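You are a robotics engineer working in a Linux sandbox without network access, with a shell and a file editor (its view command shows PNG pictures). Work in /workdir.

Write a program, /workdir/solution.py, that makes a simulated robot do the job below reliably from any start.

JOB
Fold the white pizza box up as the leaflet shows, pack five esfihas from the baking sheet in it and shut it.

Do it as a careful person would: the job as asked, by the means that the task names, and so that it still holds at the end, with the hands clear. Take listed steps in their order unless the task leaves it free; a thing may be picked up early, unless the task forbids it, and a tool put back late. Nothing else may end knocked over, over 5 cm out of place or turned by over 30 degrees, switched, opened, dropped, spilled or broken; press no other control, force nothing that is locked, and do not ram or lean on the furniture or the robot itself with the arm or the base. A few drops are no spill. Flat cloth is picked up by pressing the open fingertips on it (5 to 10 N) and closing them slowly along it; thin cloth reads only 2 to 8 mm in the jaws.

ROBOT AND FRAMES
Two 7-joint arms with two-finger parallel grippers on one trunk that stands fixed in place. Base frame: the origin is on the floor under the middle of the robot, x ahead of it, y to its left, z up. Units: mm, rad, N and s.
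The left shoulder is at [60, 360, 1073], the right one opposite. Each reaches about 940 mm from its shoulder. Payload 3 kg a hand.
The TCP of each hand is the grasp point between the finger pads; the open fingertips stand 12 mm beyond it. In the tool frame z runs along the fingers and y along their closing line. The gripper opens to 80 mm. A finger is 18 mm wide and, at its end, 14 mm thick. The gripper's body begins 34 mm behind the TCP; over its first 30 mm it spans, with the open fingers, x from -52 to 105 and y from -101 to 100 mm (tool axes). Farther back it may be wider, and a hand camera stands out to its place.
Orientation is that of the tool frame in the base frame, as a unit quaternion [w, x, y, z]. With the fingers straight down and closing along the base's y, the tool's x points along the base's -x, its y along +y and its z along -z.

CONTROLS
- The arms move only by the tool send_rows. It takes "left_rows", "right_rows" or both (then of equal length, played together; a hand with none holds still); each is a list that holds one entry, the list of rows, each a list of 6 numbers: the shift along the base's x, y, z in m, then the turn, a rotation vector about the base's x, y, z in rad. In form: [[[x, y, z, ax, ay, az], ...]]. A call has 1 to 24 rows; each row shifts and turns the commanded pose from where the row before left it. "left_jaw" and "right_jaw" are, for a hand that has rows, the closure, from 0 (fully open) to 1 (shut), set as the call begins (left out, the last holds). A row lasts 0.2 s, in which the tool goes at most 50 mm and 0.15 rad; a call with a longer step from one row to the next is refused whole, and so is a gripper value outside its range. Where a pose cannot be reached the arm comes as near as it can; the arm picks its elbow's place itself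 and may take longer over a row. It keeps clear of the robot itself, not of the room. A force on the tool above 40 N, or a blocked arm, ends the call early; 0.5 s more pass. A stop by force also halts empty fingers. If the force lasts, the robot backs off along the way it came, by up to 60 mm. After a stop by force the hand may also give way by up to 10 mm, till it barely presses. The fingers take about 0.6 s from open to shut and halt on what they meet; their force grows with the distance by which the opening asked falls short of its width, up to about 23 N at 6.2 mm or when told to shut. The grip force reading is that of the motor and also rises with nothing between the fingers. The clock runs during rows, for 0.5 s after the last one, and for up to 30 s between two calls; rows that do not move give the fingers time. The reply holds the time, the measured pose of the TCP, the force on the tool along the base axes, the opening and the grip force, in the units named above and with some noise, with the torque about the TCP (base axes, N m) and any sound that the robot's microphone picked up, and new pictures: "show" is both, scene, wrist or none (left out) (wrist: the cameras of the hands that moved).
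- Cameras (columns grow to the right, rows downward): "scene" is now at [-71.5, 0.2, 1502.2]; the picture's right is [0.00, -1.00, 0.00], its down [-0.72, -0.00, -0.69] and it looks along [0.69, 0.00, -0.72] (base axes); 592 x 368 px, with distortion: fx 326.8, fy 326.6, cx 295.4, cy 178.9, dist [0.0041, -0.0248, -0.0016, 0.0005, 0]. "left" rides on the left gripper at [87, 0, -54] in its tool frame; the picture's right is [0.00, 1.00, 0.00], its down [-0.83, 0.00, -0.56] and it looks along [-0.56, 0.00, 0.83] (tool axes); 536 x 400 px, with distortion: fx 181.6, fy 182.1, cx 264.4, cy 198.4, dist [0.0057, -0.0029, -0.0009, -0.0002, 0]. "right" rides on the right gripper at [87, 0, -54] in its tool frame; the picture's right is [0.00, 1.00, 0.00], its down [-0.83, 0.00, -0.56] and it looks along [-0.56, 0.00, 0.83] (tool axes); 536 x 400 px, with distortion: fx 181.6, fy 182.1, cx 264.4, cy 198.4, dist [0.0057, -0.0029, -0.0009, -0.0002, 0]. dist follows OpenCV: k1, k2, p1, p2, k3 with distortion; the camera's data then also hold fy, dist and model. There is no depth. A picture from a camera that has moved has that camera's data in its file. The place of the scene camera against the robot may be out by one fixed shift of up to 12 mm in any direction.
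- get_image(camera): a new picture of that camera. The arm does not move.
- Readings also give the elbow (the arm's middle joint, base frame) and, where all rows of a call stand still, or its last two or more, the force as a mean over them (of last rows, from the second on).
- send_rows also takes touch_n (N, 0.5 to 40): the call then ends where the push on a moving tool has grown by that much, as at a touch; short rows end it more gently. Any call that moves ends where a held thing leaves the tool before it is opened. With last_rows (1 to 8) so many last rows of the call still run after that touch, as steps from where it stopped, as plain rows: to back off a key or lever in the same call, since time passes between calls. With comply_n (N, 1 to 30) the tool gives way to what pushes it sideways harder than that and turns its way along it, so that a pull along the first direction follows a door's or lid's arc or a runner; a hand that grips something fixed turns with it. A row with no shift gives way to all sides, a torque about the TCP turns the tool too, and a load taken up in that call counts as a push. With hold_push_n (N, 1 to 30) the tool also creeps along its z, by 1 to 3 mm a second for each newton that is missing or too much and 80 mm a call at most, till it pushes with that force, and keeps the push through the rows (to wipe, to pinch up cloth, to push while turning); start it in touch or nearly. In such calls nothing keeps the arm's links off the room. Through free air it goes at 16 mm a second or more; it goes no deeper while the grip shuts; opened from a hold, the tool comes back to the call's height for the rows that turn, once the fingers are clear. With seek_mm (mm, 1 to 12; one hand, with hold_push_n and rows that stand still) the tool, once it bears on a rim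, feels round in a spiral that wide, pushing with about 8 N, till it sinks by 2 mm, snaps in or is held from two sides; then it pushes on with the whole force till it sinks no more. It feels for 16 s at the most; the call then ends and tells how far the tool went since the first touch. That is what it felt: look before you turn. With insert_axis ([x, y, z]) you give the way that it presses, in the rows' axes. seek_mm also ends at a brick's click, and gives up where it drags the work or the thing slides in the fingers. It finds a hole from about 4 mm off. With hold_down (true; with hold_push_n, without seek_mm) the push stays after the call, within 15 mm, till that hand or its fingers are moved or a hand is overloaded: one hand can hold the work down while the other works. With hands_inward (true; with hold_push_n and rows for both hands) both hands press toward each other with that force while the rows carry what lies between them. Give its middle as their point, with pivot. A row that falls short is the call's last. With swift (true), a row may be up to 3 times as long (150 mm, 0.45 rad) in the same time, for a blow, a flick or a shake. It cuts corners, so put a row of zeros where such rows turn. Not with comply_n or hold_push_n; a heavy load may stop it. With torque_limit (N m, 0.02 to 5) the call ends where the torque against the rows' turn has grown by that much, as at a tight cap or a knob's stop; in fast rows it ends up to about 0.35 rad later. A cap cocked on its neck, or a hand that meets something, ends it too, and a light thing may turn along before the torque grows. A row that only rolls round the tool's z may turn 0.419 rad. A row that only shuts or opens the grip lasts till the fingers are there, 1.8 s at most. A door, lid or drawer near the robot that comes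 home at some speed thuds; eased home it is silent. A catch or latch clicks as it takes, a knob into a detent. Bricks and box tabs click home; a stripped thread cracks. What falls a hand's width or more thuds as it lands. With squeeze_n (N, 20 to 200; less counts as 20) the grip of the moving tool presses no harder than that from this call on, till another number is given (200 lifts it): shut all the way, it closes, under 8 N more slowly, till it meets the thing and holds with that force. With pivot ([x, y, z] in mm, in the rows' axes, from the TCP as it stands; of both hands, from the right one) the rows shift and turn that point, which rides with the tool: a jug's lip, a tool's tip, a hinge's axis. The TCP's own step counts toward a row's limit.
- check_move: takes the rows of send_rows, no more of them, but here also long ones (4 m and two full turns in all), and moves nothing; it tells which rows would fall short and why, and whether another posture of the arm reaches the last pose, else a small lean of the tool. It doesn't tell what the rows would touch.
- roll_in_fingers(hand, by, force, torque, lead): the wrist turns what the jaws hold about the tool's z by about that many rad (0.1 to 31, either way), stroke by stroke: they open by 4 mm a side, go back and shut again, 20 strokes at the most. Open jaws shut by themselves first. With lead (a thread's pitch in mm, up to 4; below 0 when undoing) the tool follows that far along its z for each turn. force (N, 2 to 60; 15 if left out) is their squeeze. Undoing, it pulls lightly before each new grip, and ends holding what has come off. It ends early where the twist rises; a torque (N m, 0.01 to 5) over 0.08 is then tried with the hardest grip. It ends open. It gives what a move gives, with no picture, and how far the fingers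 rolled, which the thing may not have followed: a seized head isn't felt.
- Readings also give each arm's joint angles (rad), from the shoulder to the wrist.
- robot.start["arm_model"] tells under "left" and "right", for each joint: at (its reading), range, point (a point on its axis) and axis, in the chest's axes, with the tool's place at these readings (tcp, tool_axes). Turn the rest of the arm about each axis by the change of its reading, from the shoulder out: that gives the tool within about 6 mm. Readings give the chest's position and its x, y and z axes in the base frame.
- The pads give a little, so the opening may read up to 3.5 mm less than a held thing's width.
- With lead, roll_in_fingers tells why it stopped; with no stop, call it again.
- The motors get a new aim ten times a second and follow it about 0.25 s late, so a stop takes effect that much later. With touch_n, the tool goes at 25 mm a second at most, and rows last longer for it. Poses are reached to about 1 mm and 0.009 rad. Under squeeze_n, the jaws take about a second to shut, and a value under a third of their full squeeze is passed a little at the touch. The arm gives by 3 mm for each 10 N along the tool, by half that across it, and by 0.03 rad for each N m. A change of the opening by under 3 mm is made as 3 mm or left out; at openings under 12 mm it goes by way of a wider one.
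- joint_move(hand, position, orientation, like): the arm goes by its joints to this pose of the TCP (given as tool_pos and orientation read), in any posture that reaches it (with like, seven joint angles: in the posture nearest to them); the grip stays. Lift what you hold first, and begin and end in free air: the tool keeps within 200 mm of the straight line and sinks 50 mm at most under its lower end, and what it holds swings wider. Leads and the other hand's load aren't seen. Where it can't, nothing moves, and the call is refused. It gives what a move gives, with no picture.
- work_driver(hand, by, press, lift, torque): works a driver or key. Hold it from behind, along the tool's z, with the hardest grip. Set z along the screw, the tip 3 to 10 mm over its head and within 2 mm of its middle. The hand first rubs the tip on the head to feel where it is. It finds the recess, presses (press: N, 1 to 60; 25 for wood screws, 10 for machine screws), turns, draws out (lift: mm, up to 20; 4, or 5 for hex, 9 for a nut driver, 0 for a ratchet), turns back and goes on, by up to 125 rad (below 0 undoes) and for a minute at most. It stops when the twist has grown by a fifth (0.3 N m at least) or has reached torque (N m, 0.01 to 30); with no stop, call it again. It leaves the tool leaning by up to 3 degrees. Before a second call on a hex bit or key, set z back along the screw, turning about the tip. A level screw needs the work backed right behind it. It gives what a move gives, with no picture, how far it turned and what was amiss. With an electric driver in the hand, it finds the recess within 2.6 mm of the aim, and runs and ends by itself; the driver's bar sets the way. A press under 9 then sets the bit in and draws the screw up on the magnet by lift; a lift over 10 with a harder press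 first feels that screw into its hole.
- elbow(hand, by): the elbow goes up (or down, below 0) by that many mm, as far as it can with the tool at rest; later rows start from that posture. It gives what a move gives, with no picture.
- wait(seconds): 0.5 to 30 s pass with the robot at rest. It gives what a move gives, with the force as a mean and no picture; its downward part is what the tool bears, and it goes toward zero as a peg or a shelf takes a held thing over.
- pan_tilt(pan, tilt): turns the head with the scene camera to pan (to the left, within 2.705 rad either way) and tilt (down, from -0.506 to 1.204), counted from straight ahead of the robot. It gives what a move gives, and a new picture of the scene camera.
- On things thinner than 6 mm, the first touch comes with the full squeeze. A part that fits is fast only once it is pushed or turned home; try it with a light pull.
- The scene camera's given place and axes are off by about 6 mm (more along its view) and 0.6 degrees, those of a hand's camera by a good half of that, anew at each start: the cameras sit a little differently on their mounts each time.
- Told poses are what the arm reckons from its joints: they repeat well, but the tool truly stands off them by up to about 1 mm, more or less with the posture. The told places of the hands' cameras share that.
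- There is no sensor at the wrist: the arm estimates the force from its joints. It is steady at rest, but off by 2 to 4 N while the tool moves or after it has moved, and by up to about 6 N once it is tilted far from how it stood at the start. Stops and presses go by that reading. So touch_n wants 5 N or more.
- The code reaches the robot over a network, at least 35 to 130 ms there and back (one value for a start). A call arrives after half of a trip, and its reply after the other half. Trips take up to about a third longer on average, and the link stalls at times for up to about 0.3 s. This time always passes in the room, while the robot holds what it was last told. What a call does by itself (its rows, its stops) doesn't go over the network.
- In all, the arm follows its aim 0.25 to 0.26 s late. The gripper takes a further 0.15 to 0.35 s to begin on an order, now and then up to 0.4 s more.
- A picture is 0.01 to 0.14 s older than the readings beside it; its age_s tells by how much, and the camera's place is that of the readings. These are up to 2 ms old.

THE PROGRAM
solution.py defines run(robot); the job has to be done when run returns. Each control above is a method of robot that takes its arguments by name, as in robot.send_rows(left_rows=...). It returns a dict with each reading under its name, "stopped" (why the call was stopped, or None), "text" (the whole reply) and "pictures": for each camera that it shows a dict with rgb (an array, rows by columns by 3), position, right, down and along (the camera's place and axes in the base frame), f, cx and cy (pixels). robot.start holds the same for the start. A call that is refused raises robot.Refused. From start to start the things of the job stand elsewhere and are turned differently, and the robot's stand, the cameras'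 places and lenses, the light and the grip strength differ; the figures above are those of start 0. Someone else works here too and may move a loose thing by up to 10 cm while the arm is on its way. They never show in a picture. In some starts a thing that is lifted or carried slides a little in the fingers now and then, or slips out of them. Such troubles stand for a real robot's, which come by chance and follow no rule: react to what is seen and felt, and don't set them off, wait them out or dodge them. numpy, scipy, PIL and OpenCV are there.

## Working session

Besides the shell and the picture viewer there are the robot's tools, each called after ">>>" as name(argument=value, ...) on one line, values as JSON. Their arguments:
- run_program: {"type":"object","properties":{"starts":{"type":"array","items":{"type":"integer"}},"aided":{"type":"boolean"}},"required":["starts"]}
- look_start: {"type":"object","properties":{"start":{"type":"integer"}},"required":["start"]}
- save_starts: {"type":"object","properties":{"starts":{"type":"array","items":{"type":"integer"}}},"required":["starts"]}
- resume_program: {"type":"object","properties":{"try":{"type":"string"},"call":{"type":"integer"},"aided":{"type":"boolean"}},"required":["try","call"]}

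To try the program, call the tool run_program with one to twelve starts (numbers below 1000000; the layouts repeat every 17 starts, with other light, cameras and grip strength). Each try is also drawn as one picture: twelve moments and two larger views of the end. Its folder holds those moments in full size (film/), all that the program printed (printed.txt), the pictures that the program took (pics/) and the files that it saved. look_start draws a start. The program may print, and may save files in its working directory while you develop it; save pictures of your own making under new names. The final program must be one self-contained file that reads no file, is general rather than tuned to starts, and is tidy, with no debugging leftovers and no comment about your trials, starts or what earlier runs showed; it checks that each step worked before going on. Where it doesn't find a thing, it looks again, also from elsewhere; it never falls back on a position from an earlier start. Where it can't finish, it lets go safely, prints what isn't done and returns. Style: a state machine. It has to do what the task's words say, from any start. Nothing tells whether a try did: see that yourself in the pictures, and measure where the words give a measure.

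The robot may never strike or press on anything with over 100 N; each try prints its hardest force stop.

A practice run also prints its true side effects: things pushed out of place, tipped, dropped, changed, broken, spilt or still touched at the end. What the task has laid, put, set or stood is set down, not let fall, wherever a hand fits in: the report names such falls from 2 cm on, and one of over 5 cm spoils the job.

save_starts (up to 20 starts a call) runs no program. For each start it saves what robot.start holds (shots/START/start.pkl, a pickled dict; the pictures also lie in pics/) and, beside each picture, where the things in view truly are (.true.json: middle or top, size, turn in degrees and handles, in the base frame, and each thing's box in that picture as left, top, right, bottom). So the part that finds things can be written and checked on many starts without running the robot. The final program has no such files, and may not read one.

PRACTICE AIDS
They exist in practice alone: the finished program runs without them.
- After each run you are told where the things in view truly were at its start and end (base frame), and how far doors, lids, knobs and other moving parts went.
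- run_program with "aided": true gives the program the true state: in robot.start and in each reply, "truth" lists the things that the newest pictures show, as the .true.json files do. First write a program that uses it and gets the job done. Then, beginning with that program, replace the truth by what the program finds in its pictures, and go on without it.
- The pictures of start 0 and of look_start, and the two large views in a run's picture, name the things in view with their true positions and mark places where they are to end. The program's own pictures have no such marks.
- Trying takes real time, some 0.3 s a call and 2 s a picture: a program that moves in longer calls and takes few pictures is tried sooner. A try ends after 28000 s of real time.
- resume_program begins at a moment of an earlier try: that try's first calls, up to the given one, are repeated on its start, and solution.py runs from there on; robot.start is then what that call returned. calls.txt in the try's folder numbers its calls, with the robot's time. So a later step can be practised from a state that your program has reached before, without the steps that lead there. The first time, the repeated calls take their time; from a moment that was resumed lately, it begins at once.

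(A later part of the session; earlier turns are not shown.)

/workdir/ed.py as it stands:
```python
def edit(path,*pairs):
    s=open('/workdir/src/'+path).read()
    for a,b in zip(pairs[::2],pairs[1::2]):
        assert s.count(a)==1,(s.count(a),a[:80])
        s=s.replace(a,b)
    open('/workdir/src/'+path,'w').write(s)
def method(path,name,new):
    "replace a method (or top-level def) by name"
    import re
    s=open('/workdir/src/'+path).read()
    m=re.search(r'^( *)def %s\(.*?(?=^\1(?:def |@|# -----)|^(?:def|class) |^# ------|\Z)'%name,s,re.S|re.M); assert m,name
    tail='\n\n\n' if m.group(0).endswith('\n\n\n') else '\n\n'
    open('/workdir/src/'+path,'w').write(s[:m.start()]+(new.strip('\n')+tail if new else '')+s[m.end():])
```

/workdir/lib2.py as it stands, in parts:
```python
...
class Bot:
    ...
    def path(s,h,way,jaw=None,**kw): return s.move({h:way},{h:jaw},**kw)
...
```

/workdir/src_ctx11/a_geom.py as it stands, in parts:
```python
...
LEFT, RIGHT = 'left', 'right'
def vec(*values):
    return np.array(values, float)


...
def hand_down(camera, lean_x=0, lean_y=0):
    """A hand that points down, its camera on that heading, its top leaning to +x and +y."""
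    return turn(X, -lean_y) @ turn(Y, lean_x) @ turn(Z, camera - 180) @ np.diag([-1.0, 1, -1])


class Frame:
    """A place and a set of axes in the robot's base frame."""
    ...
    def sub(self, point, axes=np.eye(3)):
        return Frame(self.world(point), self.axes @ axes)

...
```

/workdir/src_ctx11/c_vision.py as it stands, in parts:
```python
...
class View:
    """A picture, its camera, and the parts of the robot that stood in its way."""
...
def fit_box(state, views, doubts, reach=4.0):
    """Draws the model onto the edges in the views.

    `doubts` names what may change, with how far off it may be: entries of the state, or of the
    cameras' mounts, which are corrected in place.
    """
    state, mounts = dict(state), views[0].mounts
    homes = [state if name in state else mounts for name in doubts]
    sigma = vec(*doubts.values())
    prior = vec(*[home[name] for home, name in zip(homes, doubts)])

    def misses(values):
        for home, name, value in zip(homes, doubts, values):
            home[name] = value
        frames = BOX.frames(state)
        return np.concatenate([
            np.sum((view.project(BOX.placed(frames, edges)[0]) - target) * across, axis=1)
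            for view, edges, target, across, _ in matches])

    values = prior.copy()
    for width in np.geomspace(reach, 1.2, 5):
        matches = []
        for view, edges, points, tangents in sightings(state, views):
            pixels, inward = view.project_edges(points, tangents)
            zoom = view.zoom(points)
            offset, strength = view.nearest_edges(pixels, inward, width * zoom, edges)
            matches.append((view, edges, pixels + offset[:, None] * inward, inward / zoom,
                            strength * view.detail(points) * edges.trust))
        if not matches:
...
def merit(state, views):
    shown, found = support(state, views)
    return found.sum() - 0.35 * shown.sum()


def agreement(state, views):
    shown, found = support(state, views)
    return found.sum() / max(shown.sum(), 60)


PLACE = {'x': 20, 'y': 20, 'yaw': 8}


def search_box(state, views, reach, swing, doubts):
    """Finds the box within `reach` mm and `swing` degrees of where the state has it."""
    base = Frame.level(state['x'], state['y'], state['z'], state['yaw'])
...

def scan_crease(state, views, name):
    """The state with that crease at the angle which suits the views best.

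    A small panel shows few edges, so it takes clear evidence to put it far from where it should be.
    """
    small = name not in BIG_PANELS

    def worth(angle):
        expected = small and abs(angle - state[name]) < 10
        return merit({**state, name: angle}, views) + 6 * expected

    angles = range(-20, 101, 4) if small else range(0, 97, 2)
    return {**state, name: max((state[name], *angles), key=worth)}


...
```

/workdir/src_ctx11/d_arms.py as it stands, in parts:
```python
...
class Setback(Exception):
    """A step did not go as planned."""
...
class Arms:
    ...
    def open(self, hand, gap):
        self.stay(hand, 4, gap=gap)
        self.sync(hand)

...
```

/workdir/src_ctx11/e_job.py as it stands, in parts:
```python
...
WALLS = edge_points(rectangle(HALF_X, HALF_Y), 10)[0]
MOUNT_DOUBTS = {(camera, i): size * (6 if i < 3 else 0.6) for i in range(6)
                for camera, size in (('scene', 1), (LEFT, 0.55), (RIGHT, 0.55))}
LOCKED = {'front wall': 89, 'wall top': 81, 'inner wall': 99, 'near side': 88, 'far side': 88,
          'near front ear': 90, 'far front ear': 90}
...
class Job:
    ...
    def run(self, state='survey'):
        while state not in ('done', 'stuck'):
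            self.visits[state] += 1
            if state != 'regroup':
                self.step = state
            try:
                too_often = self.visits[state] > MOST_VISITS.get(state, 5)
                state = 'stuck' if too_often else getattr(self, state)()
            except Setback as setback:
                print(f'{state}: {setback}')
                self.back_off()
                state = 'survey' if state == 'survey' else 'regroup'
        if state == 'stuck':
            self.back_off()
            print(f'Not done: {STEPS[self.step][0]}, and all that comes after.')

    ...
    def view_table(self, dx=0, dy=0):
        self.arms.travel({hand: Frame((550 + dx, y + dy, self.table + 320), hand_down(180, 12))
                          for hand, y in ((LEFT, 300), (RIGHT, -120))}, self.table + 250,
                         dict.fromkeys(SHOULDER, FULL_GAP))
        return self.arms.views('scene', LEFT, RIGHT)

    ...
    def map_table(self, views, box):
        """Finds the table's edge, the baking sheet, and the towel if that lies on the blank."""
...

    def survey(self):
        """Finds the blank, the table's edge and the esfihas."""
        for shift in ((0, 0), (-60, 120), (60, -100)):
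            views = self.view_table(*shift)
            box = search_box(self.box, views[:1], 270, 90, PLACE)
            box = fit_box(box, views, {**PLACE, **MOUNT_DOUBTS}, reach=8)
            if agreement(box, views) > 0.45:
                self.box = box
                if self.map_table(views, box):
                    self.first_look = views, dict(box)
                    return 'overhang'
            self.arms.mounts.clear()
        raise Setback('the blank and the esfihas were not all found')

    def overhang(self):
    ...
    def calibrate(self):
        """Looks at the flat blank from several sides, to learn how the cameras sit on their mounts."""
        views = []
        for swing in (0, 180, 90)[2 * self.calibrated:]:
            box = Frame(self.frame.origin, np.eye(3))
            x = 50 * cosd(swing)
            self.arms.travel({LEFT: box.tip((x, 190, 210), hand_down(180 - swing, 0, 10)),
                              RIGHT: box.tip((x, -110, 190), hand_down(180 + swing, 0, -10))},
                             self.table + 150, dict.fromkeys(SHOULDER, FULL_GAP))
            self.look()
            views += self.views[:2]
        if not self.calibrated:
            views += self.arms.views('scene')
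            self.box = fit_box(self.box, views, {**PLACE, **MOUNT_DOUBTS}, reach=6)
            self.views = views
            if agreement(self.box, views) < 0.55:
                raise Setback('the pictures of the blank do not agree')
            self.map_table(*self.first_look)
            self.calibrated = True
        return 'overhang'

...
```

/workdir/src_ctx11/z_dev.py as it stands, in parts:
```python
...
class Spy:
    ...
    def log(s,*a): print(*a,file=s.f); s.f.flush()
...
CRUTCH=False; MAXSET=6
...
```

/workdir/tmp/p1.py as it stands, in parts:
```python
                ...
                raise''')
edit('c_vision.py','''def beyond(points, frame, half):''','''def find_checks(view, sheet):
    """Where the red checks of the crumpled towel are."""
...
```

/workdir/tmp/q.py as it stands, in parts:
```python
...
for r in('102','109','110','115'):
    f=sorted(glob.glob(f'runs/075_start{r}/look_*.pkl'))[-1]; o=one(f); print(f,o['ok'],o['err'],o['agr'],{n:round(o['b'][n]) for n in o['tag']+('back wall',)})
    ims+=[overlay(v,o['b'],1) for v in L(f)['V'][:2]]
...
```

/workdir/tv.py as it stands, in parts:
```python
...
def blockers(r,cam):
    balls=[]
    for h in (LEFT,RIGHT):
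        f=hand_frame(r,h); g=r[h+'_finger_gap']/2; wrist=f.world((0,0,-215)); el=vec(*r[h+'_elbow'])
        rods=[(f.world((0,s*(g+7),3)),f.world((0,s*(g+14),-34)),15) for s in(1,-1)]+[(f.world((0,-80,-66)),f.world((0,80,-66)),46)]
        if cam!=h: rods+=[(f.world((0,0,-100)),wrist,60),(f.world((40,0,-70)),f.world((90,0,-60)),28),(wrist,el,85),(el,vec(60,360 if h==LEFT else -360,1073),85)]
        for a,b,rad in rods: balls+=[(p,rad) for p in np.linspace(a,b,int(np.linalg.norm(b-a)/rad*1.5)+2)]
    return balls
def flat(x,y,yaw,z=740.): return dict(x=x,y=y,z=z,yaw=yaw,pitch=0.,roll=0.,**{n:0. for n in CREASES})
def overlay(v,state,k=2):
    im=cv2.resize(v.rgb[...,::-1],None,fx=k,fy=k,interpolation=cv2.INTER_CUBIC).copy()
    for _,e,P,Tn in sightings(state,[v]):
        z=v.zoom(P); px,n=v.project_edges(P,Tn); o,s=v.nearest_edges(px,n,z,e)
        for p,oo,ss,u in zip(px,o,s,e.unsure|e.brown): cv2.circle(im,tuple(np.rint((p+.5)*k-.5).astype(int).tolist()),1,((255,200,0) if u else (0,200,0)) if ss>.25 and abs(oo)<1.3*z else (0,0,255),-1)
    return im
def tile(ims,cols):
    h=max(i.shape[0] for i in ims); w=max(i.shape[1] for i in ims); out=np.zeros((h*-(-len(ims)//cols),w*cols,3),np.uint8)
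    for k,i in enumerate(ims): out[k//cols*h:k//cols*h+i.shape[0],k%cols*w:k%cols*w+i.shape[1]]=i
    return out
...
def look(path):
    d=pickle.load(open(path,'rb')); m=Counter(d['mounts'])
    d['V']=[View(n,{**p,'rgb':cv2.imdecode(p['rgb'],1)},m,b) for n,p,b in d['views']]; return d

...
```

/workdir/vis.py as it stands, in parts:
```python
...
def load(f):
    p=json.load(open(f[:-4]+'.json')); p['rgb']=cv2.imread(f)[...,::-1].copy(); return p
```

```bash
cd /workdir && ls runs/080_start131/pics | sed -n 7,14p; head -8 runs/080_start131/calls.txt | cut -c1-200; ls t*.py; grep -l "MOUNT_DOUBTS" *.py tmp/*.py | head; cat src/a_geom.py | sed -n 1,95p
```

```text
002_scene.json
002_scene.png
003_left.json
003_left.png
004_right.json
004_right.png
007_left.json
007_left.png
1 2.2 s send_rows
2 2.3 s get_image
3 2.5 s get_image
4 2.6 s get_image
5 23.9 s send_rows
6 23.9 s get_image
7 24.1 s get_image
8 29.0 s send_rows
t1.py
t2.py
t3.py
t4.py
t5.py
t6.py
t7.py
t8.py
tv.py
solution.py
tmp/p1.py
"""Fold the pizza box as the leaflet shows, pack the esfihas in it and shut it.

Lengths are in mm, angles in degrees, forces in N. The box's frame lies under the middle of its
base, with y towards the lid and x towards the side that is far from the robot.
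"""
from collections import Counter, namedtuple
from contextlib import suppress

import cv2
import numpy as np
from scipy.spatial.transform import Rotation

# ---------------------------------------------------------------------------------------------
# Geometry

X, Y, Z = np.eye(3)
LEFT, RIGHT = 'left', 'right'


def vec(*values):
    return np.array(values, float)


def sind(angle):
    return np.sin(np.radians(angle))


def cosd(angle):
    return np.cos(np.radians(angle))


def wrapped(angle):
    return (angle + 180) % 360 - 180


def turn(axis, angle):
    cross = np.array([[0, -axis[2], axis[1]], [axis[2], 0, -axis[0]], [-axis[1], axis[0], 0]])
    return np.eye(3) + sind(angle) * cross + (1 - cosd(angle)) * cross @ cross


def rotation_vector(matrix):
    return Rotation.from_matrix(matrix).as_rotvec()


def unit(vectors):
    return vectors / (np.linalg.norm(vectors, axis=-1, keepdims=True) + 1e-9)


def hand_down(camera, lean_x=0, lean_y=0):
    """A hand that points down, its camera on that heading, its top leaning to +x and +y."""
    return turn(X, -lean_y) @ turn(Y, lean_x) @ turn(Z, camera - 180) @ np.diag([-1.0, 1, -1])


class Frame:
    """A place and a set of axes in the robot's base frame."""

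    def __init__(self, origin, axes):
        self.origin, self.axes = np.array(origin, float), axes

    @classmethod
    def level(cls, x, y, z, yaw):
        return cls((x, y, z), turn(Z, yaw))

    @property
    def yaw(self):
        return np.degrees(np.arctan2(self.axes[1, 0], self.axes[0, 0]))

    def world(self, points):
        return self.origin + np.asarray(points, float) @ self.axes.T

    def local(self, points):
        return (np.asarray(points, float) - self.origin) @ self.axes

    def sub(self, point, axes=np.eye(3)):
        return Frame(self.world(point), self.axes @ axes)

    def turned(self, pivot, axis, angle):
        return self.sub(pivot, turn(axis, angle)).sub(-vec(*pivot))

    def towards(self, other, share):
        swing = Rotation.from_rotvec(share * rotation_vector(other.axes @ self.axes.T))
        return Frame(self.origin + share * (other.origin - self.origin),
                     swing.as_matrix() @ self.axes)

    def tip(self, point, axes, spot=(0, 0, 12)):
        """The hand's pose that brings `spot` of the tool (the fingertips) to a local point."""
        return Frame(self.world(point) - self.axes @ axes @ vec(*spot), self.axes @ axes)

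    def apart(self, other, points):
        """How far the farthest of these local points lies from its place in the other frame."""
        return np.linalg.norm(self.world(points) - other.world(points), axis=1).max()

    def shifted(self, shift):
        return Frame(self.origin + shift, self.axes)
```

```bash
cd /workdir && cat tmp/p1.py | head -30; cat > tmp/sv.py <<'E'
import sys; sys.path.insert(0,'/workdir')
from tv import *
exec(''.join(open(f'/workdir/src/{n}.py').read() for n in('d_arms','e_job')))
def survey_views(run):
    m=Counter(); V=[]
    P={c:json.load(open(f'{run}/pics/{n}_{c}.json')) for n,c in(('002','scene'),('003','left'),('004','right'))}
    r={}
    for h,y in((LEFT,300),(RIGHT,-120)):
        f=Frame((550,y,1060),hand_down(180,12)); q=Rotation.from_matrix(f.axes).as_quat()
        r.update({h+'_tool_pos':f.origin,h+'_orientation':[q[3],*q[:3]],h+'_finger_gap':80,h+'_elbow':[120,np.sign(y)*350,1385]})
    for n,c in(('002','scene'),('003','left'),('004','right')):
        V.append(View(c,{**P[c],'rgb':cv2.imread(f'{run}/pics/{n}_{c}.png')[...,::-1]},m,blockers(r,c)))
    return V
if __name__=='__main__':
    V=survey_views('runs/080_start131')
    b0=flat(650,200,0)
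    b=search_box(b0,V[:1],270,90,PLACE); print(b['x'],b['y'],b['yaw'])
    ims=[overlay(v,b) for v in V]
    b=fit_box(b,V,{**PLACE,**MOUNT_DOUBTS},reach=8); print(b['x'],b['y'],b['yaw'],agreement(b,V),[agreement(b,[v]) for v in V])
    print(*[vec(*[V[0].mounts[c,i] for i in range(6)]) for c in('scene',LEFT,RIGHT)])
    ims+=[overlay(v,b) for v in V]
    cv2.imwrite('tmp/a.png',cv2.resize(tile(ims,3),None,fx=0.55,fy=0.55,interpolation=cv2.INTER_AREA))
E
python3 tmp/sv.py
```

```text
import sys; sys.path.insert(0,'/workdir')
from ed import *
edit('e_job.py',
'''AXIS = CARD / 2

''','''AXIS = CARD / 2
HEEL = {hand: vec(0, 100 * sign, -43) for hand, sign in SIGN.items()}
HEEL_SINK = 2.9


def heel_on(box, hand, height):
    """A hand that leans out so far that the heel of its body bears on the flat blank."""
    spot = (-50, -135) if hand == RIGHT else (-45, 310)
    return box.tip((*spot, height), hand_down(180, lean_y=38 * SIGN[hand]), HEEL[hand])

''',
"self.edge = self.sheet = self.first_look = None","self.edge = self.sheet = self.towel = self.first_look = None",
"self.holder, self.pressing, self.rest = None, False, None\n        self.setbacks","self.holder, self.pressing, self.rest = None, False, {}\n        self.setbacks",
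"        self.grip_width = 2 * ESFIHA_RADIUS - 1.5\n\n    def run","\n    def run",
"    'near_side': ('the sides', ('near side',)),","    'tidy_towel': ('putting the towel back', ()),\n    'near_side': ('the sides', ('near side',)),",
)
method('e_job.py','map_table','''
    def map_table(self, views, box):
        """Finds the table's edge, the baking sheet, and the towel if that lies on the blank."""
        self.edge = find_table_edge(views, box, self.table)
        esfihas = self.find_esfihas(views, box)
        if len(esfihas) < ESFIHAS:
            return False
        self.sheet = find_sheet(views, self.table, np.median(esfihas, axis=0))
        checks = find_checks(views[1], self.sheet)
669.3536291264788 268.17552095324004 1.185481906087154
657.9182153152973 260.16429347476696 1.0550840212521548 0.5796053158463774 [np.float64(0.9359543973939988), np.float64(0.16554593028243014), np.float64(0.9617652340817455)]
[-2.6 -0.1 10.3 -0.6  0.5 -0. ] [ -1.  -11.2  -2.    0.9  -0.   -0.1] [ 0.4  8.5  4.  -0.4 -0.2  0.6]
```

View /workdir/tmp/a.png

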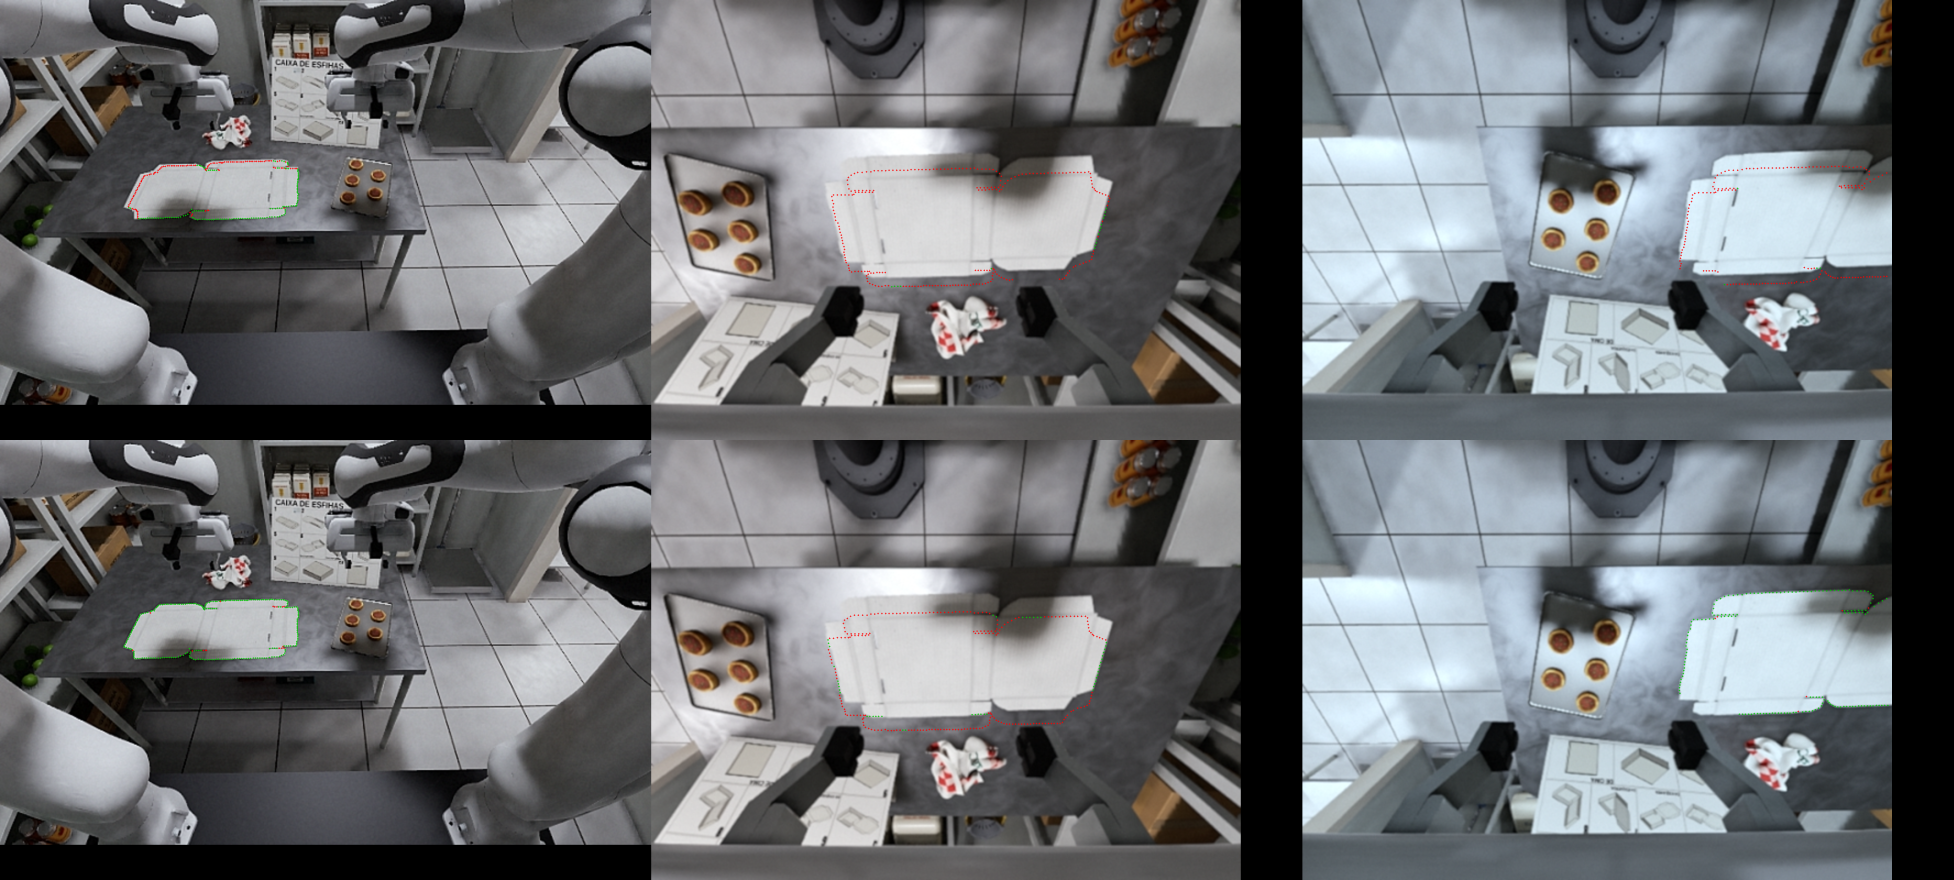

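```bash
cd /workdir && for r in 123 134; do echo == $r; awk '/^STATE iron_far_wing/{p=1} /^STATE raise_lid/{p=0} p' runs/080_start$r/log.txt | cut -c1-190; done; echo == 130;  awk '/^STATE iron_near_wing/{p=1} /^STATE raise_lid/{p=0} p' runs/080_start130/log.txt | cut -c1-190
```

```text
== 123
STATE iron_far_wing at call 218 t=515 table 740.1 edge [393.5  -0.1] sheet [ 594.5 -108.    96.8] clock 13:19
  219 iron_wing:1665 L[ 95 185 172] F[-1  1  2] g79.6/0 |   
  220 iron_wing:1667 L[ 94 242  15] F[ 1  1 -1] g79.6/0 | LID=2  
  221 iron_wing:1669 L[ 78 243  14] F[4 2 0] g70.0/0 | FWg=59  
  222 iron_wing:1671 L[ 78 243  10] F[ 0  1 12] g70.0/1 |   
  223 iron_wing:1676 L[ 73 243  11] F[ 2  1 15] g58.2/1 | FWg=81  
  224 iron_wing:1676 L[ 67 243  13] F[ 7  1 13] g46.2/0 | FWg=105  
  225 iron_wing:1676 L[ 59 244  14] F[ 2  2 15] g34.8/2 | FWg=130  
  226 iron_wing:1676 L[ 55 244  12] F[ 5  3 16] g24.0/1 | FWg=149  
  227 iron_wing:1676 L[ 52 244  10] F[ 3  1 16] g16.4/0 | FWg=163  
  228 iron_wing:1678 L[ 52 243   6] F[-5  1 16] g16.0/0 | FWg=172  
  229 iron_wing:1680 L[ 50 243  85] F[ 1  1 -1] g16.0/0 | LID=4 FWg=91  
  230 hover:1018 L[ 20 219 190] F[1 1 0] g80.0/0 |   
LOOK 231 err [-0.7 -0.9 -0.6 -0.7] agr 0.52 n1 3s BW 0/31? FWg 92/91 
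STATE iron_near_wing at call 231 t=539 table 740.1 edge [393.5  -0.1] sheet [ 594.5 -108.    96.8] clock 14:38
  232 iron_wing:1665 L[-94 243  83] F[-1  2  1] g80.0/0 |   
  233 iron_wing:1667 L[-94 242  15] F[-2  0  2] g80.0/0 | LID=2  
  234 iron_wing:1669 L[-78 242  14] F[-4  1  0] g70.2/1 |   
  235 iron_wing:1671 L[-77 243  10] F[-7  0 11] g69.8/0 | NW=59  
  236 iron_wing:1676 L[-71 243  10] F[-8  2 16] g57.2/0 | NW=85  
  237 iron_wing:1676 L[-64 243  12] F[-10   0  18] g46.0/0 | NW=107  
  238 iron_wing:1676 L[-55 243  14] F[-6  2 19] g34.4/1 | NW=132 box 564 201 742 y-1 t0  
  239 iron_wing:1676 L[-52 243  15] F[-1  0  6] g25.0/2 | NW=142 stopped in row 1 (left hand): the force on the tool passed its limit at 40 N (the readings are from after the  
SETBACK iron_near_wing stopped in row 1 (left hand): the force on the tool passed its limit at 40 N (the readings are from after the stop); the commanded pose is now the measured one JL [ 0.
  240 let_go:1116 L[-53 243  16] F[-3  1  6] g40.2/1 | NW=122  
  241 let_go:1117 L[-27 243  72] F[-1  2  0] g40.0/0 | LID=4 NW=76  
  242 ease:1108 R[-54 -99  19] F[1 0 1] g9.2/32 | box 563 201 749 y-1 t0  
  243 let_go:1116 R[-53 -99  20] F[ 0 -1  0] g40.2/0 | IW=99 box 564 201 741 y-1 t0  
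  244 let_go:1117 R[-54 -99  85] F[ 1 -1  1] g40.2/0 |   
STATE regroup at call 244 t=561 table 740.1 edge [393.5  -0.1] sheet [ 594.5 -108.    96.8] clock 15:41
  245 regroup:1194 L[-23 261 278] F[-2  1 -2] g80.0/0 R[ -16 -164  217] F[1 0 1] g80.0/0 |   
LOOK 247 err [-0.9 -1.4  0.4  0. ] agr 0.59 n2 12s BW 1/31? LID 7/5? NW 56/75 
STATE iron_near_wing at call 247 t=564 table 740.1 edge [393.5  -0.1] sheet [ 594.5 -108.    96.8] clock 16:03
  248 hold_front:1151 R[-57 -99  75] F[ 2 -1  3] g34.4/0 |   
  249 hold_front:1152 R[-57 -98  15] F[-1  0  3] g34.4/0 | BW=2  
  250 close_on:1090 R[-57 -98  15] F[-1 -1  3] g9.2/31 |   
  251 hover:1018 L[ 21 190 260] F[-2  2  1] g80.0/0 |   
  252 slide_to:1164 R[-59 -99  15] F[ 1 -1  2] g9.2/31 |   
  253 press:1099 R[-57 -98  15] F[ 0 -3  8] g9.2/31 |   
  254 press:1100 R[-56 -97  15] F[-2 -6 19] g9.2/31 |   
LOOK 255 err [-0.1  1.6  0.4 -1.6] agr 0.60 n1 4s BW -2/2 LID 4/5? NW 56/75? 
  256 iron_wing:1665 L[-94 242  87] F[-1  1  1] g80.0/0 |   
  257 iron_wing:1667 L[-94 242  15] F[0 2 2] g80.0/0 | LID=2  
  258 iron_wing:1669 L[-78 242  14] F[-2  1  1] g70.0/0 |   
  259 iron_wing:1671 L[-77 242  10] F[-3  2 12] g69.2/0 |   
  260 iron_wing:1676 L[-68 242  10] F[-3 -1 16] g58.0/0 | NW=92  
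  261 iron_wing:1676 L[-62 242  12] F[-5  2 16] g46.2/1 | NW=119  
  262 iron_wing:1676 L[-55 242  14] F[-6 -1 19] g34.0/0 | NW=141  
  263 iron_wing:1676 L[-51 242  12] F[-6 -1 21] g22.8/0 | NW=154  
  264 iron_wing:1676 L[-49 242   9] F[-6  1 20] g15.0/0 | NW=160  
  265 iron_wing:1678 L[-49 243   5] F[ 1  0 14] g14.4/0 | NW=172  
  266 iron_wing:1680 L[-52 242  85] F[ 1  2 -2] g16.0/0 | LID=4 NW=93  
  267 hover:1018 L[ 21 221 190] F[-2  2  0] g79.8/0 |   
LOOK 268 err [-1.5 -0.8  0.4 -0.6] agr 0.54 n1 3s BW 0/2? NW 84/93? 
== 134
STATE iron_far_wing at call 219 t=522 table 739.8 edge [408.3   0.3] sheet [571.8 -91.5  65.2] clock 14:29
  220 iron_wing:1665 L[ 94 179 178] F[ 0 -1 -1] g79.9/0 |   
  221 iron_wing:1667 L[ 95 243  16] F[-1 -2  0] g79.9/0 | LID=2  
  222 iron_wing:1669 L[ 78 243  14] F[ 1 -2 -1] g70.0/0 |   
  223 iron_wing:1671 L[ 78 243  10] F[-2 -1  9] g70.0/2 |   
  224 iron_wing:1676 L[ 73 243  11] F[ 3 -2 13] g58.1/0 | FWg=77  
  225 iron_wing:1676 L[ 67 244  13] F[ 1 -1 13] g46.2/0 | FWg=100 box 560 202 742 y1 t0  
  226 iron_wing:1676 L[ 59 244  14] F[ 2 -1 13] g34.7/2 | FWg=126  
  227 iron_wing:1676 L[ 55 244  12] F[ 2 -1 14] g23.8/1 | FWg=147  
  228 iron_wing:1676 L[ 52 244   9] F[ 3  0 14] g15.3/0 | FWg=162  
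  229 iron_wing:1678 L[ 53 244   6] F[-2 -2 12] g15.6/0 | FWg=172  
  230 iron_wing:1680 L[ 50 243  85] F[-1 -1 -1] g15.6/0 | LID=3 FWg=92  
  231 hover:1018 L[ 20 220 190] F[ 0  0 -1] g79.9/0 |   
LOOK 232 err [ 1.3  3.3  0.1 -0.3] agr 0.48 n1 3s BW 1/31? FWg 92/92 
STATE iron_near_wing at call 232 t=548 table 739.8 edge [408.3   0.3] sheet [571.8 -91.5  65.2] clock 15:59
  233 iron_wing:1665 L[-94 242  85] F[0 0 0] g79.9/0 |   
  234 iron_wing:1667 L[-94 243  14] F[-1 -1  1] g79.9/0 | LID=1  
  235 iron_wing:1669 L[-78 243  14] F[-1  1  0] g70.0/0 |   
  236 iron_wing:1671 L[-77 243  10] F[-4 -1 12] g69.7/0 |   
  237 iron_wing:1676 L[-71 243  12] F[-3  0  0] g62.9/0 | NW=67 box 563 201 742 y-1 t0 stopped in row 1 (left hand): the force on the tool passed its limit at 40 N (the readings are from aft
SETBACK iron_near_wing stopped in row 1 (left hand): the force on the tool passed its limit at 40 N (the readings are from after the stop); the commanded pose is now the measured one JL [-0.
  238 back_off:1131 L[-59 243  74] F[0 0 0] g62.9/0 | NW=56 LID=6  
  239 ease:1108 R[ -56 -103   19] F[ 2 -3 -2] g9.2/42 | box 562 201 748 y0 t0  
  240 let_go:1116 R[ -56 -102   19] F[ 1 -2  0] g40.1/0 | IW=99 box 562 202 741 y0 t0  
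  241 let_go:1117 R[ -56 -102   85] F[ 2 -1 -1] g40.1/0 |   
STATE regroup at call 241 t=565 table 739.8 edge [408.3   0.3] sheet [571.8 -91.5  65.2] clock 16:50
  242 regroup:1194 L[-17 262 279] F[ 0 -2 -1] g79.9/0 R[ -20 -163  218] F[ 2 -1  0] g79.9/0 |   
LOOK 245 err [-0.8  0.5  0.1  0.1] agr 0.57 n3 18s BW 6/31? LID 5/5 
STATE iron_near_wing at call 245 t=569 table 739.8 edge [408.3   0.3] sheet [571.8 -91.5  65.2] clock 17:26
  246 hold_front:1151 R[-57 -98  75] F[ 2 -1  1] g34.0/0 | BW=6  
  247 hold_front:1152 R[-57 -99  15] F[ 3 -2 -1] g34.0/0 |   
  248 close_on:1090 R[-57 -99  15] F[ 3 -1 -1] g9.2/42 |   
  249 hover:1018 L[ 20 190 260] F[ 0 -1  0] g79.9/0 |   
  250 slide_to:1164 R[ -58 -101   15] F[ 3 -1 -1] g9.2/42 | box 560 200 742 y0 t0  
  251 press:1099 R[-57 -98  15] F[ 2 -3  6] g9.2/42 |   
  252 press:1100 R[-56 -98  15] F[ 0 -7 19] g9.2/42 |   
LOOK 253 err [0.7 4.2 0.1 0.9] agr 0.54 n1 4s BW 4/5 LID 7/5? 
  254 iron_wing:1665 L[-95 235 108] F[ 1 -1  0] g79.9/0 | box 562 201 741 y0 t0  
  255 iron_wing:1667 L[-94 242  16] F[-1 -2  0] g79.9/0 | LID=2  
  256 iron_wing:1669 L[-77 243  15] F[-1 -1 -1] g69.7/0 |   
  257 iron_wing:1671 L[-77 242  10] F[-3 -2  9] g69.4/0 |   
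  258 iron_wing:1676 L[-69 243  10] F[-4  0 16] g57.8/0 | BW=-1 NW=79  
  259 iron_wing:1676 L[-61 242  12] F[ 1 -4 15] g46.2/1 | NW=100 box 564 201 742 y-1 t0  
  260 iron_wing:1676 L[-55 242  14] F[-3 -1 18] g34.7/2 | NW=124  
  261 iron_wing:1676 L[-51 242  12] F[-5 -3 19] g23.5/0 | NW=147  
  262 iron_wing:1676 L[-48 242   9] F[-5 -1 18] g15.3/0 | NW=162  
  263 iron_wing:1678 L[-49 243   6] F[ 1  1 13] g15.6/1 | NW=172  
  264 iron_wing:1680 L[-51 242  85] F[ 1 -2 -2] g15.6/0 | NW=92  
  265 hover:1018 L[ 20 220 191] F[ 0 -2 -1] g79.9/0 | WT=81  
LOOK 266 err [-0.2  3.9 -0.9 -0.2] agr 0.59 n1 2s BW -0/-1? NW 84/92? 
== 130
STATE iron_near_wing at call 216 t=499 table 739.8 edge [457.    0.3] sheet [ 637.  -156.   103.5] clock 14:12
  217 iron_wing:1665 L[-94 244  82] F[ 1  1 -1] g80.0/0 |   
  218 iron_wing:1667 L[-94 243  15] F[ 0  0 -2] g80.0/0 |   
  219 iron_wing:1669 L[-77 243  14] F[-2 -1 -2] g70.2/0 | box 583 203 741 y0 t0  
  220 iron_wing:1671 L[-76 243  10] F[-5  0 10] g69.8/0 |   
  221 iron_wing:1676 L[-70 243  10] F[-6  0 15] g57.0/0 | NW=83  
  222 iron_wing:1676 L[-63 243  12] F[-5  1 14] g45.6/0 | NW=104  
  223 iron_wing:1676 L[-55 243  14] F[-4  1 16] g34.0/2 | NW=131  
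  224 iron_wing:1676 L[-51 243  12] F[-5  1 16] g23.8/0 | NW=150  
  225 iron_wing:1676 L[-48 243   9] F[-5  2 17] g15.2/0 | NW=164  
  226 iron_wing:1678 L[-48 243   6] F[ 2 -2 14] g15.7/0 | NW=172  
  227 iron_wing:1680 L[-51 243  84] F[ 1  1 -2] g15.8/0 | NW=92 WT=81 box 585 202 741 y-1 t0  
  228 hover:1018 L[ 21 220 190] F[ 0  0 -2] g80.0/0 |   
LOOK 229 err [0.6 0.9 0.1 1. ] agr 0.61 n1 3s BW 2/-0? NW 92/92? 
```

```bash
cd /workdir
cat > tmp/p20.py <<'E'
import sys; sys.path.insert(0,'/workdir')
from ed import *
edit('c_vision.py',
'''    `doubts` names what may change, with how far off it may be: entries of the state, or of the
    cameras' mounts, which are corrected in place.
''','''    `doubts` names what may change, with how far off it may be: entries of the state, or errors
    of the cameras' mounts, which are corrected in place.
''',
'''    prior = vec(*[home[name] for home, name in zip(homes, doubts)])
''','''    prior = vec(*[state.get(name, 0) for name in doubts])
''',
'''    values = prior.copy()
''','''    values = vec(*[home[name] for home, name in zip(homes, doubts)])
''',
'''PLACE = {'x': 20, 'y': 20, 'yaw': 8}

''','''PLACE = {'x': 20, 'y': 20, 'yaw': 8}
MOUNTS = {(camera, i): size * (6 if i < 3 else 0.6) for i in range(6)
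          for camera, size in (('scene', 1), (LEFT, 0.55), (RIGHT, 0.55))}

''',
'''def scan_crease(state''','''def align_cameras(state, views):
    """Fits the flat blank and the cameras' mounts, from where each camera sees it on its own."""
    fits = [search_box(state, [view], 48, 8, PLACE) for view in views]
    state = max(zip(fits[1:], views[1:]), key=lambda pair: merit(pair[0], [pair[1]]))[0]
    for fit, view in zip(fits, views):
        shift = vec(state['x'] - fit['x'], state['y'] - fit['y'], 0) @ view.told.axes
        view.mounts.update({(view.name, i): shift[i] for i in range(3)})
    return fit_box(state, views, {**PLACE, **MOUNTS}, reach=6)


def scan_crease(state''')
edit('e_job.py',
'''MOUNT_DOUBTS = {(camera, i): size * (6 if i < 3 else 0.6) for i in range(6)
                for camera, size in (('scene', 1), (LEFT, 0.55), (RIGHT, 0.55))}
''','',
"{**PLACE, **MOUNT_DOUBTS}, reach=6)","{**PLACE, **MOUNTS}, reach=6)",
"state = 'survey' if state == 'survey' else 'regroup'","state = 'regroup' if self.calibrated else 'survey'")
method('e_job.py','survey','''
    def survey(self):
        """Finds the blank, the table's edge and the esfihas."""
        for shift in ((0, 0), (-60, 120), (60, -100)):
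            self.arms.mounts.clear()
            views = self.view_table(*shift)
            box = align_cameras(search_box(self.box, views[:1], 270, 90, PLACE), views)
            if min(agreement(box, [view]) for view in views) > 0.45:
                self.box = box
                if self.map_table(views, box):
                    self.first_look = self.first_look or (views, dict(box))
                    return 'overhang'
        raise Setback('the blank and the esfihas were not all found')
''')
E
python3 tmp/p20.py && cat > tmp/sv2.py <<'E'
import sys,re; sys.path.insert(0,'/workdir'); sys.path.insert(0,'/workdir/tmp')
from sv import *
from multiprocessing import Pool
def one(a):
    run,seed=a
    V=survey_views(run); rng=np.random.default_rng(seed)
    if seed:
        for v in V:
            k=1 if v.name=='scene' else .55
            v.told=v.told.sub(rng.normal(0,5*k,3),Rotation.from_rotvec(np.radians(rng.normal(0,.5*k,3))).as_matrix())
    t=None
    for f in sorted(glob.glob(run+'/look_*.pkl'))[:1]: t=pickle.load(open(f,'rb'))['T'].get('box')
    t0=time.time(); r=search_box(flat(650,200,0),V[:1],270,90,PLACE)
    b=align_cameras(r,V)
    e=vec(b['x']-t['centre'][0],b['y']-t['centre'][1],b['yaw']-t['yaw']) if t else None
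    return run[5:],seed,vec(r['x']-b['x'],r['y']-b['y']),e,np.round([100*agreement(b,[v]) for v in V]),'%.0fs'%(time.time()-t0)
runs={}
for r in sorted(glob.glob('runs/07[5-9]_*')+glob.glob('runs/08*')):
    if glob.glob(r+'/pics/002_scene.json') and glob.glob(r+'/pics/004_right.json') and 'STATE survey at call 0' in open(r+'/log.txt').read(200): runs[r.split('start')[1]]=r
for x in Pool(2).imap(one,[(r,s) for s in map(int,sys.argv[1:]) for r in runs.values()]): print(*x,flush=True)
E
nproc; time python3 tmp/sv2.py 0
```

```text
2
075_start102 0 [ 8.1 14.2] [ 3.7  0.6 -0.2] [92. 74. 96.] 11s
076_start103 0 [21.3 13.4] [-6.1  0.3  0.8] [85. 60. 83.] 10s
079_start105 0 [-1.2 -0.3] [-0.4 -6.7 -0.6] [86. 66. 92.] 9s
079_start106 0 [3.9 2.3] [-4.4 -3.8 -0.3] [90. 67. 87.] 8s
077_start107 0 [27.   9.6] [-4.1  0.2  0.5] [93. 75. 90.] 9s
079_start109 0 [ 3.2 20.7] [ 0.7 -0.2 -0.3] [90. 63. 91.] 9s
075_start110 0 [15.9  4.9] [-3.   0.   0.1] [90. 76. 91.] 10s
075_start115 0 [-12.5   2.1] [-3.3 -1.9 -0.4] [95. 73. 95.] 9s
079_start104 0 [15.4 14.8] [-3.  -6.5  0.2] [89. 72. 97.] 10s
077_start108 0 [16.4  2.9] [-0.6 -2.7  0.2] [89. 74. 95.] 10s
077_start111 0 [9.4 2.4] [-1.9 -6.6  0.4] [93. 76. 98.] 9s
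077_start113 0 [15.3 -8.1] [-0.7 -2.5  0.5] [92. 71. 95.] 10s
077_start116 0 [ 4.3 -0.4] [-1.  -3.3 -0.3] [90. 72. 96.] 8s
079_start117 0 [ 0.  10.6] [-1.4 -2.4 -0.3] [92. 74. 91.] 8s
079_start112 0 [ 5.1 10.7] [ 0.2 -2.6  0.3] [89. 73. 96.] 8s
080_start122 0 [11.3  0.6] [-4.5 -3.8 -0.3] [90. 69. 93.] 8s
080_start123 0 [5.4 5.1] [-3.4 -2.7 -0.3] [89. 73. 87.] 8s
080_start130 0 [ 8.6 -7.6] [-1.3 -1.7  0.5] [89. 71. 97.] 8s
080_start131 0 [27.   6.5] [ 1.3 -2.3 -0.4] [94. 71. 95.] 8s
080_start132 0 [5.5 2.3] [-1.1 -2.4 -0.5] [93. 73. 97.] 8s
080_start134 0 [9.8 7.2] [ 0.4 -2.4 -0.3] [91. 75. 95.] 8s
080_start135 0 [12.7 18.2] [-3.   0.7  0.3] [92. 70. 95.] 8s
080_start154 0 [11.  13.1] [-2.9 -7.2  0.5] [82. 61. 86.] 8s
real	1m50.814s
user	3m16.952s
sys	0m5.804s
```

```bash
cd /workdir && cat > tmp/sv3.py <<'E'
import sys; sys.path.insert(0,'/workdir'); sys.path.insert(0,'/workdir/tmp')
from sv import *
ims=[]
for r in ('080_start131','080_start154'):
    V=survey_views('runs/'+r); b=align_cameras(search_box(flat(650,200,0),V[:1],270,90,PLACE),V)
    print(*[vec(*[V[0].mounts[c,i] for i in range(6)]) for c in('scene',LEFT,RIGHT)])
    ims+=[overlay(V[1],b,3)[200:800,300:1400]]
cv2.imwrite('tmp/a.png',tile(ims,1))
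E
python3 tmp/sv3.py
```

```text
[ 0.4  6.   2.2 -0.8  0.3 -0.4] [ 0.5 -0.7  2.6 -0.1 -0.1 -0.1] [-0.4  0.6  0.  -0.   0.1  0.1]
[ 2.9 -0.8  7.6 -0.7  0.4 -0.2] [-0.5  0.4 -1.3  0.1  0.  -0. ] [ 1.2 -2.2  1.1  0.4 -0.1  0. ]
```

View /workdir/tmp/a.png

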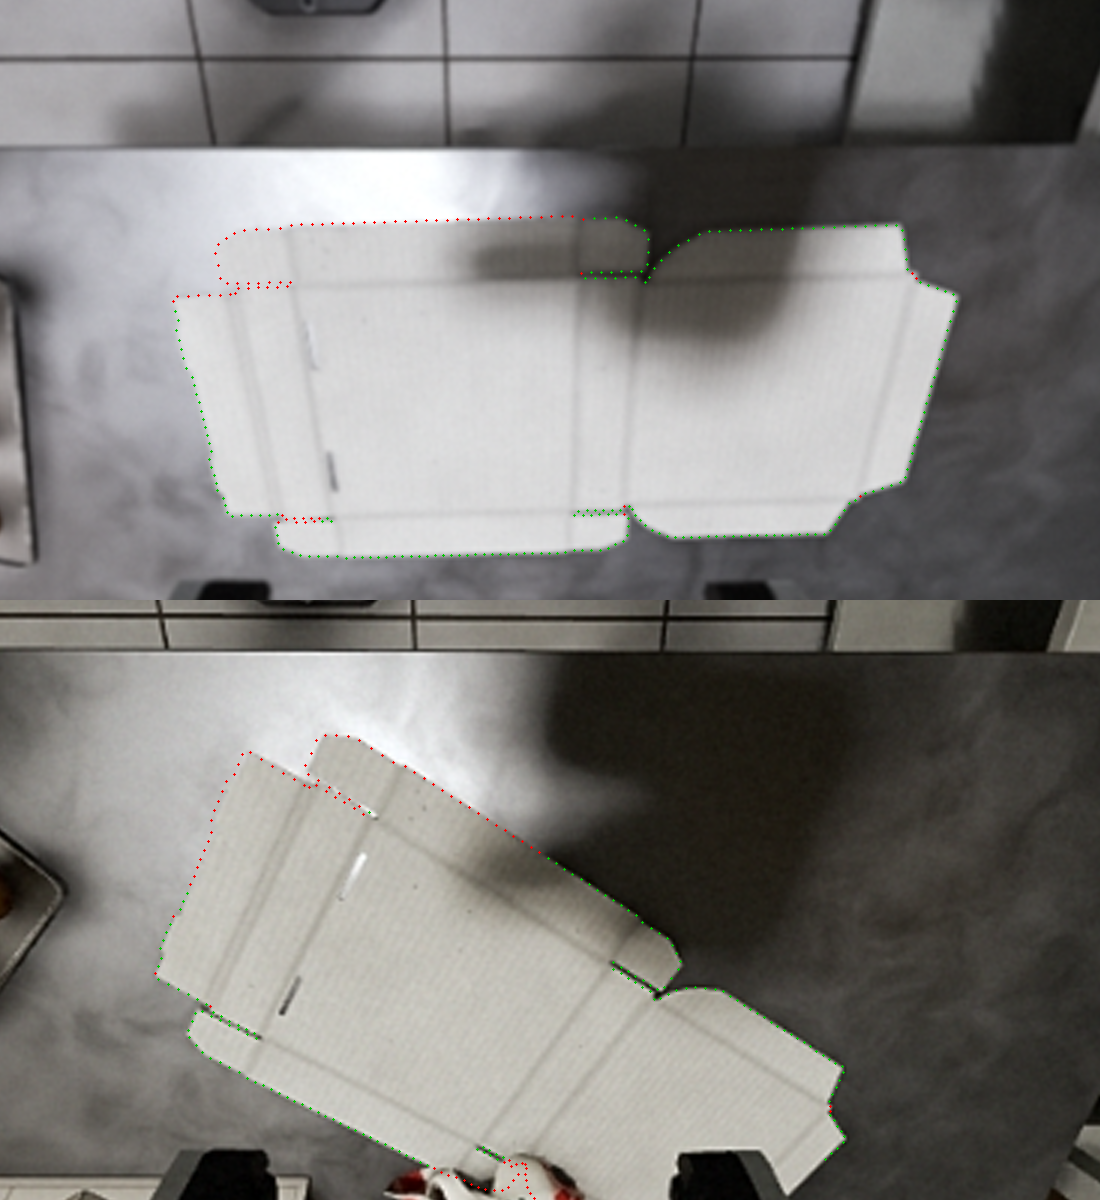

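```bash
cd /workdir && python3 tmp/sv2.py 1 2 | awk '{print}' | cut -c1-100 | awk 'BEGIN{n=0} {n++; if ($0 ~ /\[[0-9 .]*( |\[)[0-5]?[0-9]\. ?[0-9 .]*\] [0-9]+s$/) print} END{print n" cases"}'; cat > tmp/sv4.py <<'E'
import sys; sys.path.insert(0,'/workdir')
from tv import *
for f in sorted(glob.glob('runs/080*/look_0[2-5]*.pkl')+glob.glob('runs/079*/look_0[2-5]*.pkl')):
    d=look(f)
    if d['tag']!='cal' or len(d['V'])<6: continue
    V=d['V']; m=V[0].mounts; old=vec(*[m[c,i] for c in(LEFT,RIGHT) for i in range(6)]); t=d['T']['box']
    b=fit_box(d['box'],V,{**PLACE,**MOUNTS},reach=6); new=vec(*[m[c,i] for c in(LEFT,RIGHT) for i in range(6)])
    print(f[5:17],new-old,vec(d['box']['x']-t['centre'][0],d['box']['y']-t['centre'][1]),vec(b['x']-t['centre'][0],b['y']-t['centre'][1]),'%.2f'%agreement(b,V),np.round([100*agreement(b,[v]) for v in V]))
E
python3 tmp/sv4.py
```

```text
46 cases
079_start104 [-0.4 -0.  -0.  -0.   0.1  0.  -0.1 -0.1 -0.  -0.   0.   0. ] [-0.4 -0.2] [-0.4 -0.2] 0.77 [78. 85. 67. 78. 70. 74. 91.]
079_start105 [-0.2 -0.1 -0.1 -0.   0.   0.   0.   0.  -0.   0.  -0.  -0. ] [-0.3 -0.1] [-0.3 -0.1] 0.81 [80. 91. 78. 78. 74. 84. 88.]
079_start106 [-0.1  0.   0.   0.   0.  -0.   0.1  0.1 -0.   0.  -0.   0. ] [-0.4  0.2] [-0.4  0.2] 0.80 [76. 90. 72. 80. 71. 82. 91.]
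079_start109 [-0.1  0.2  0.1  0.   0.   0.   0.1  0.1  0.   0.  -0.  -0. ] [-0.1  1.3] [-0.2  1.4] 0.78 [84. 80. 71. 78. 71. 76. 88.]
079_start112 [-0.1  0.1  0.1  0.   0.   0.   0.2  0.1  0.   0.  -0.  -0. ] [-0.4 -0.8] [-0.4 -0.8] 0.75 [82. 80. 69. 71. 72. 71. 87.]
079_start117 [-0.2  0.1  0.   0.   0.   0.   0.  -0.   0.  -0.  -0.  -0. ] [-0.1 -0.7] [-0.1 -0.6] 0.83 [86. 85. 80. 79. 79. 82. 94.]
080_start122 [ 0.  -0.1 -0.  -0.   0.  -0.  -0.1 -0.1 -0.1 -0.   0.  -0. ] [ 0.1 -0.6] [ 0.2 -0.6] 0.83 [81. 91. 76. 79. 79. 83. 94.]
080_start123 [-0.1 -0.1 -0.  -0.   0.  -0.  -0.   0.1 -0.   0.   0.   0. ] [-0.8 -0.4] [-0.8 -0.4] 0.80 [79. 92. 68. 78. 76. 82. 92.]
080_start130 [-0.4  0.  -0.   0.   0.   0.  -0.1 -0.1 -0.  -0.   0.  -0. ] [-1.2 -0.6] [-1.2 -0.5] 0.76 [83. 78. 72. 75. 73. 71. 85.]
080_start132 [-0.1  0.1  0.1  0.   0.   0.   0.  -0.  -0.  -0.  -0.  -0. ] [-0.1  0. ] [-0.1  0. ] 0.82 [75. 90. 78. 77. 76. 83. 94.]
080_start134 [ 0.1 -0.   0.  -0.  -0.  -0.  -0.  -0.1 -0.  -0.  -0.   0. ] [-0.   0.7] [0.  0.7] 0.83 [81. 91. 76. 82. 78. 84. 92.]
080_start135 [-0.1  0.  -0.   0.   0.   0.   0.   0.   0.   0.  -0.   0. ] [-1.1  0.6] [-1.1  0.6] 0.76 [77. 80. 70. 72. 73. 75. 91.]
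080_start154 [ 0.1 -0.1 -0.  -0.  -0.  -0.  -0.2 -0.4 -0.  -0.1  0.  -0. ] [ 0.9 -0.4] [ 0.9 -0.5] 0.73 [66. 80. 81. 72. 64. 71. 85.]
```

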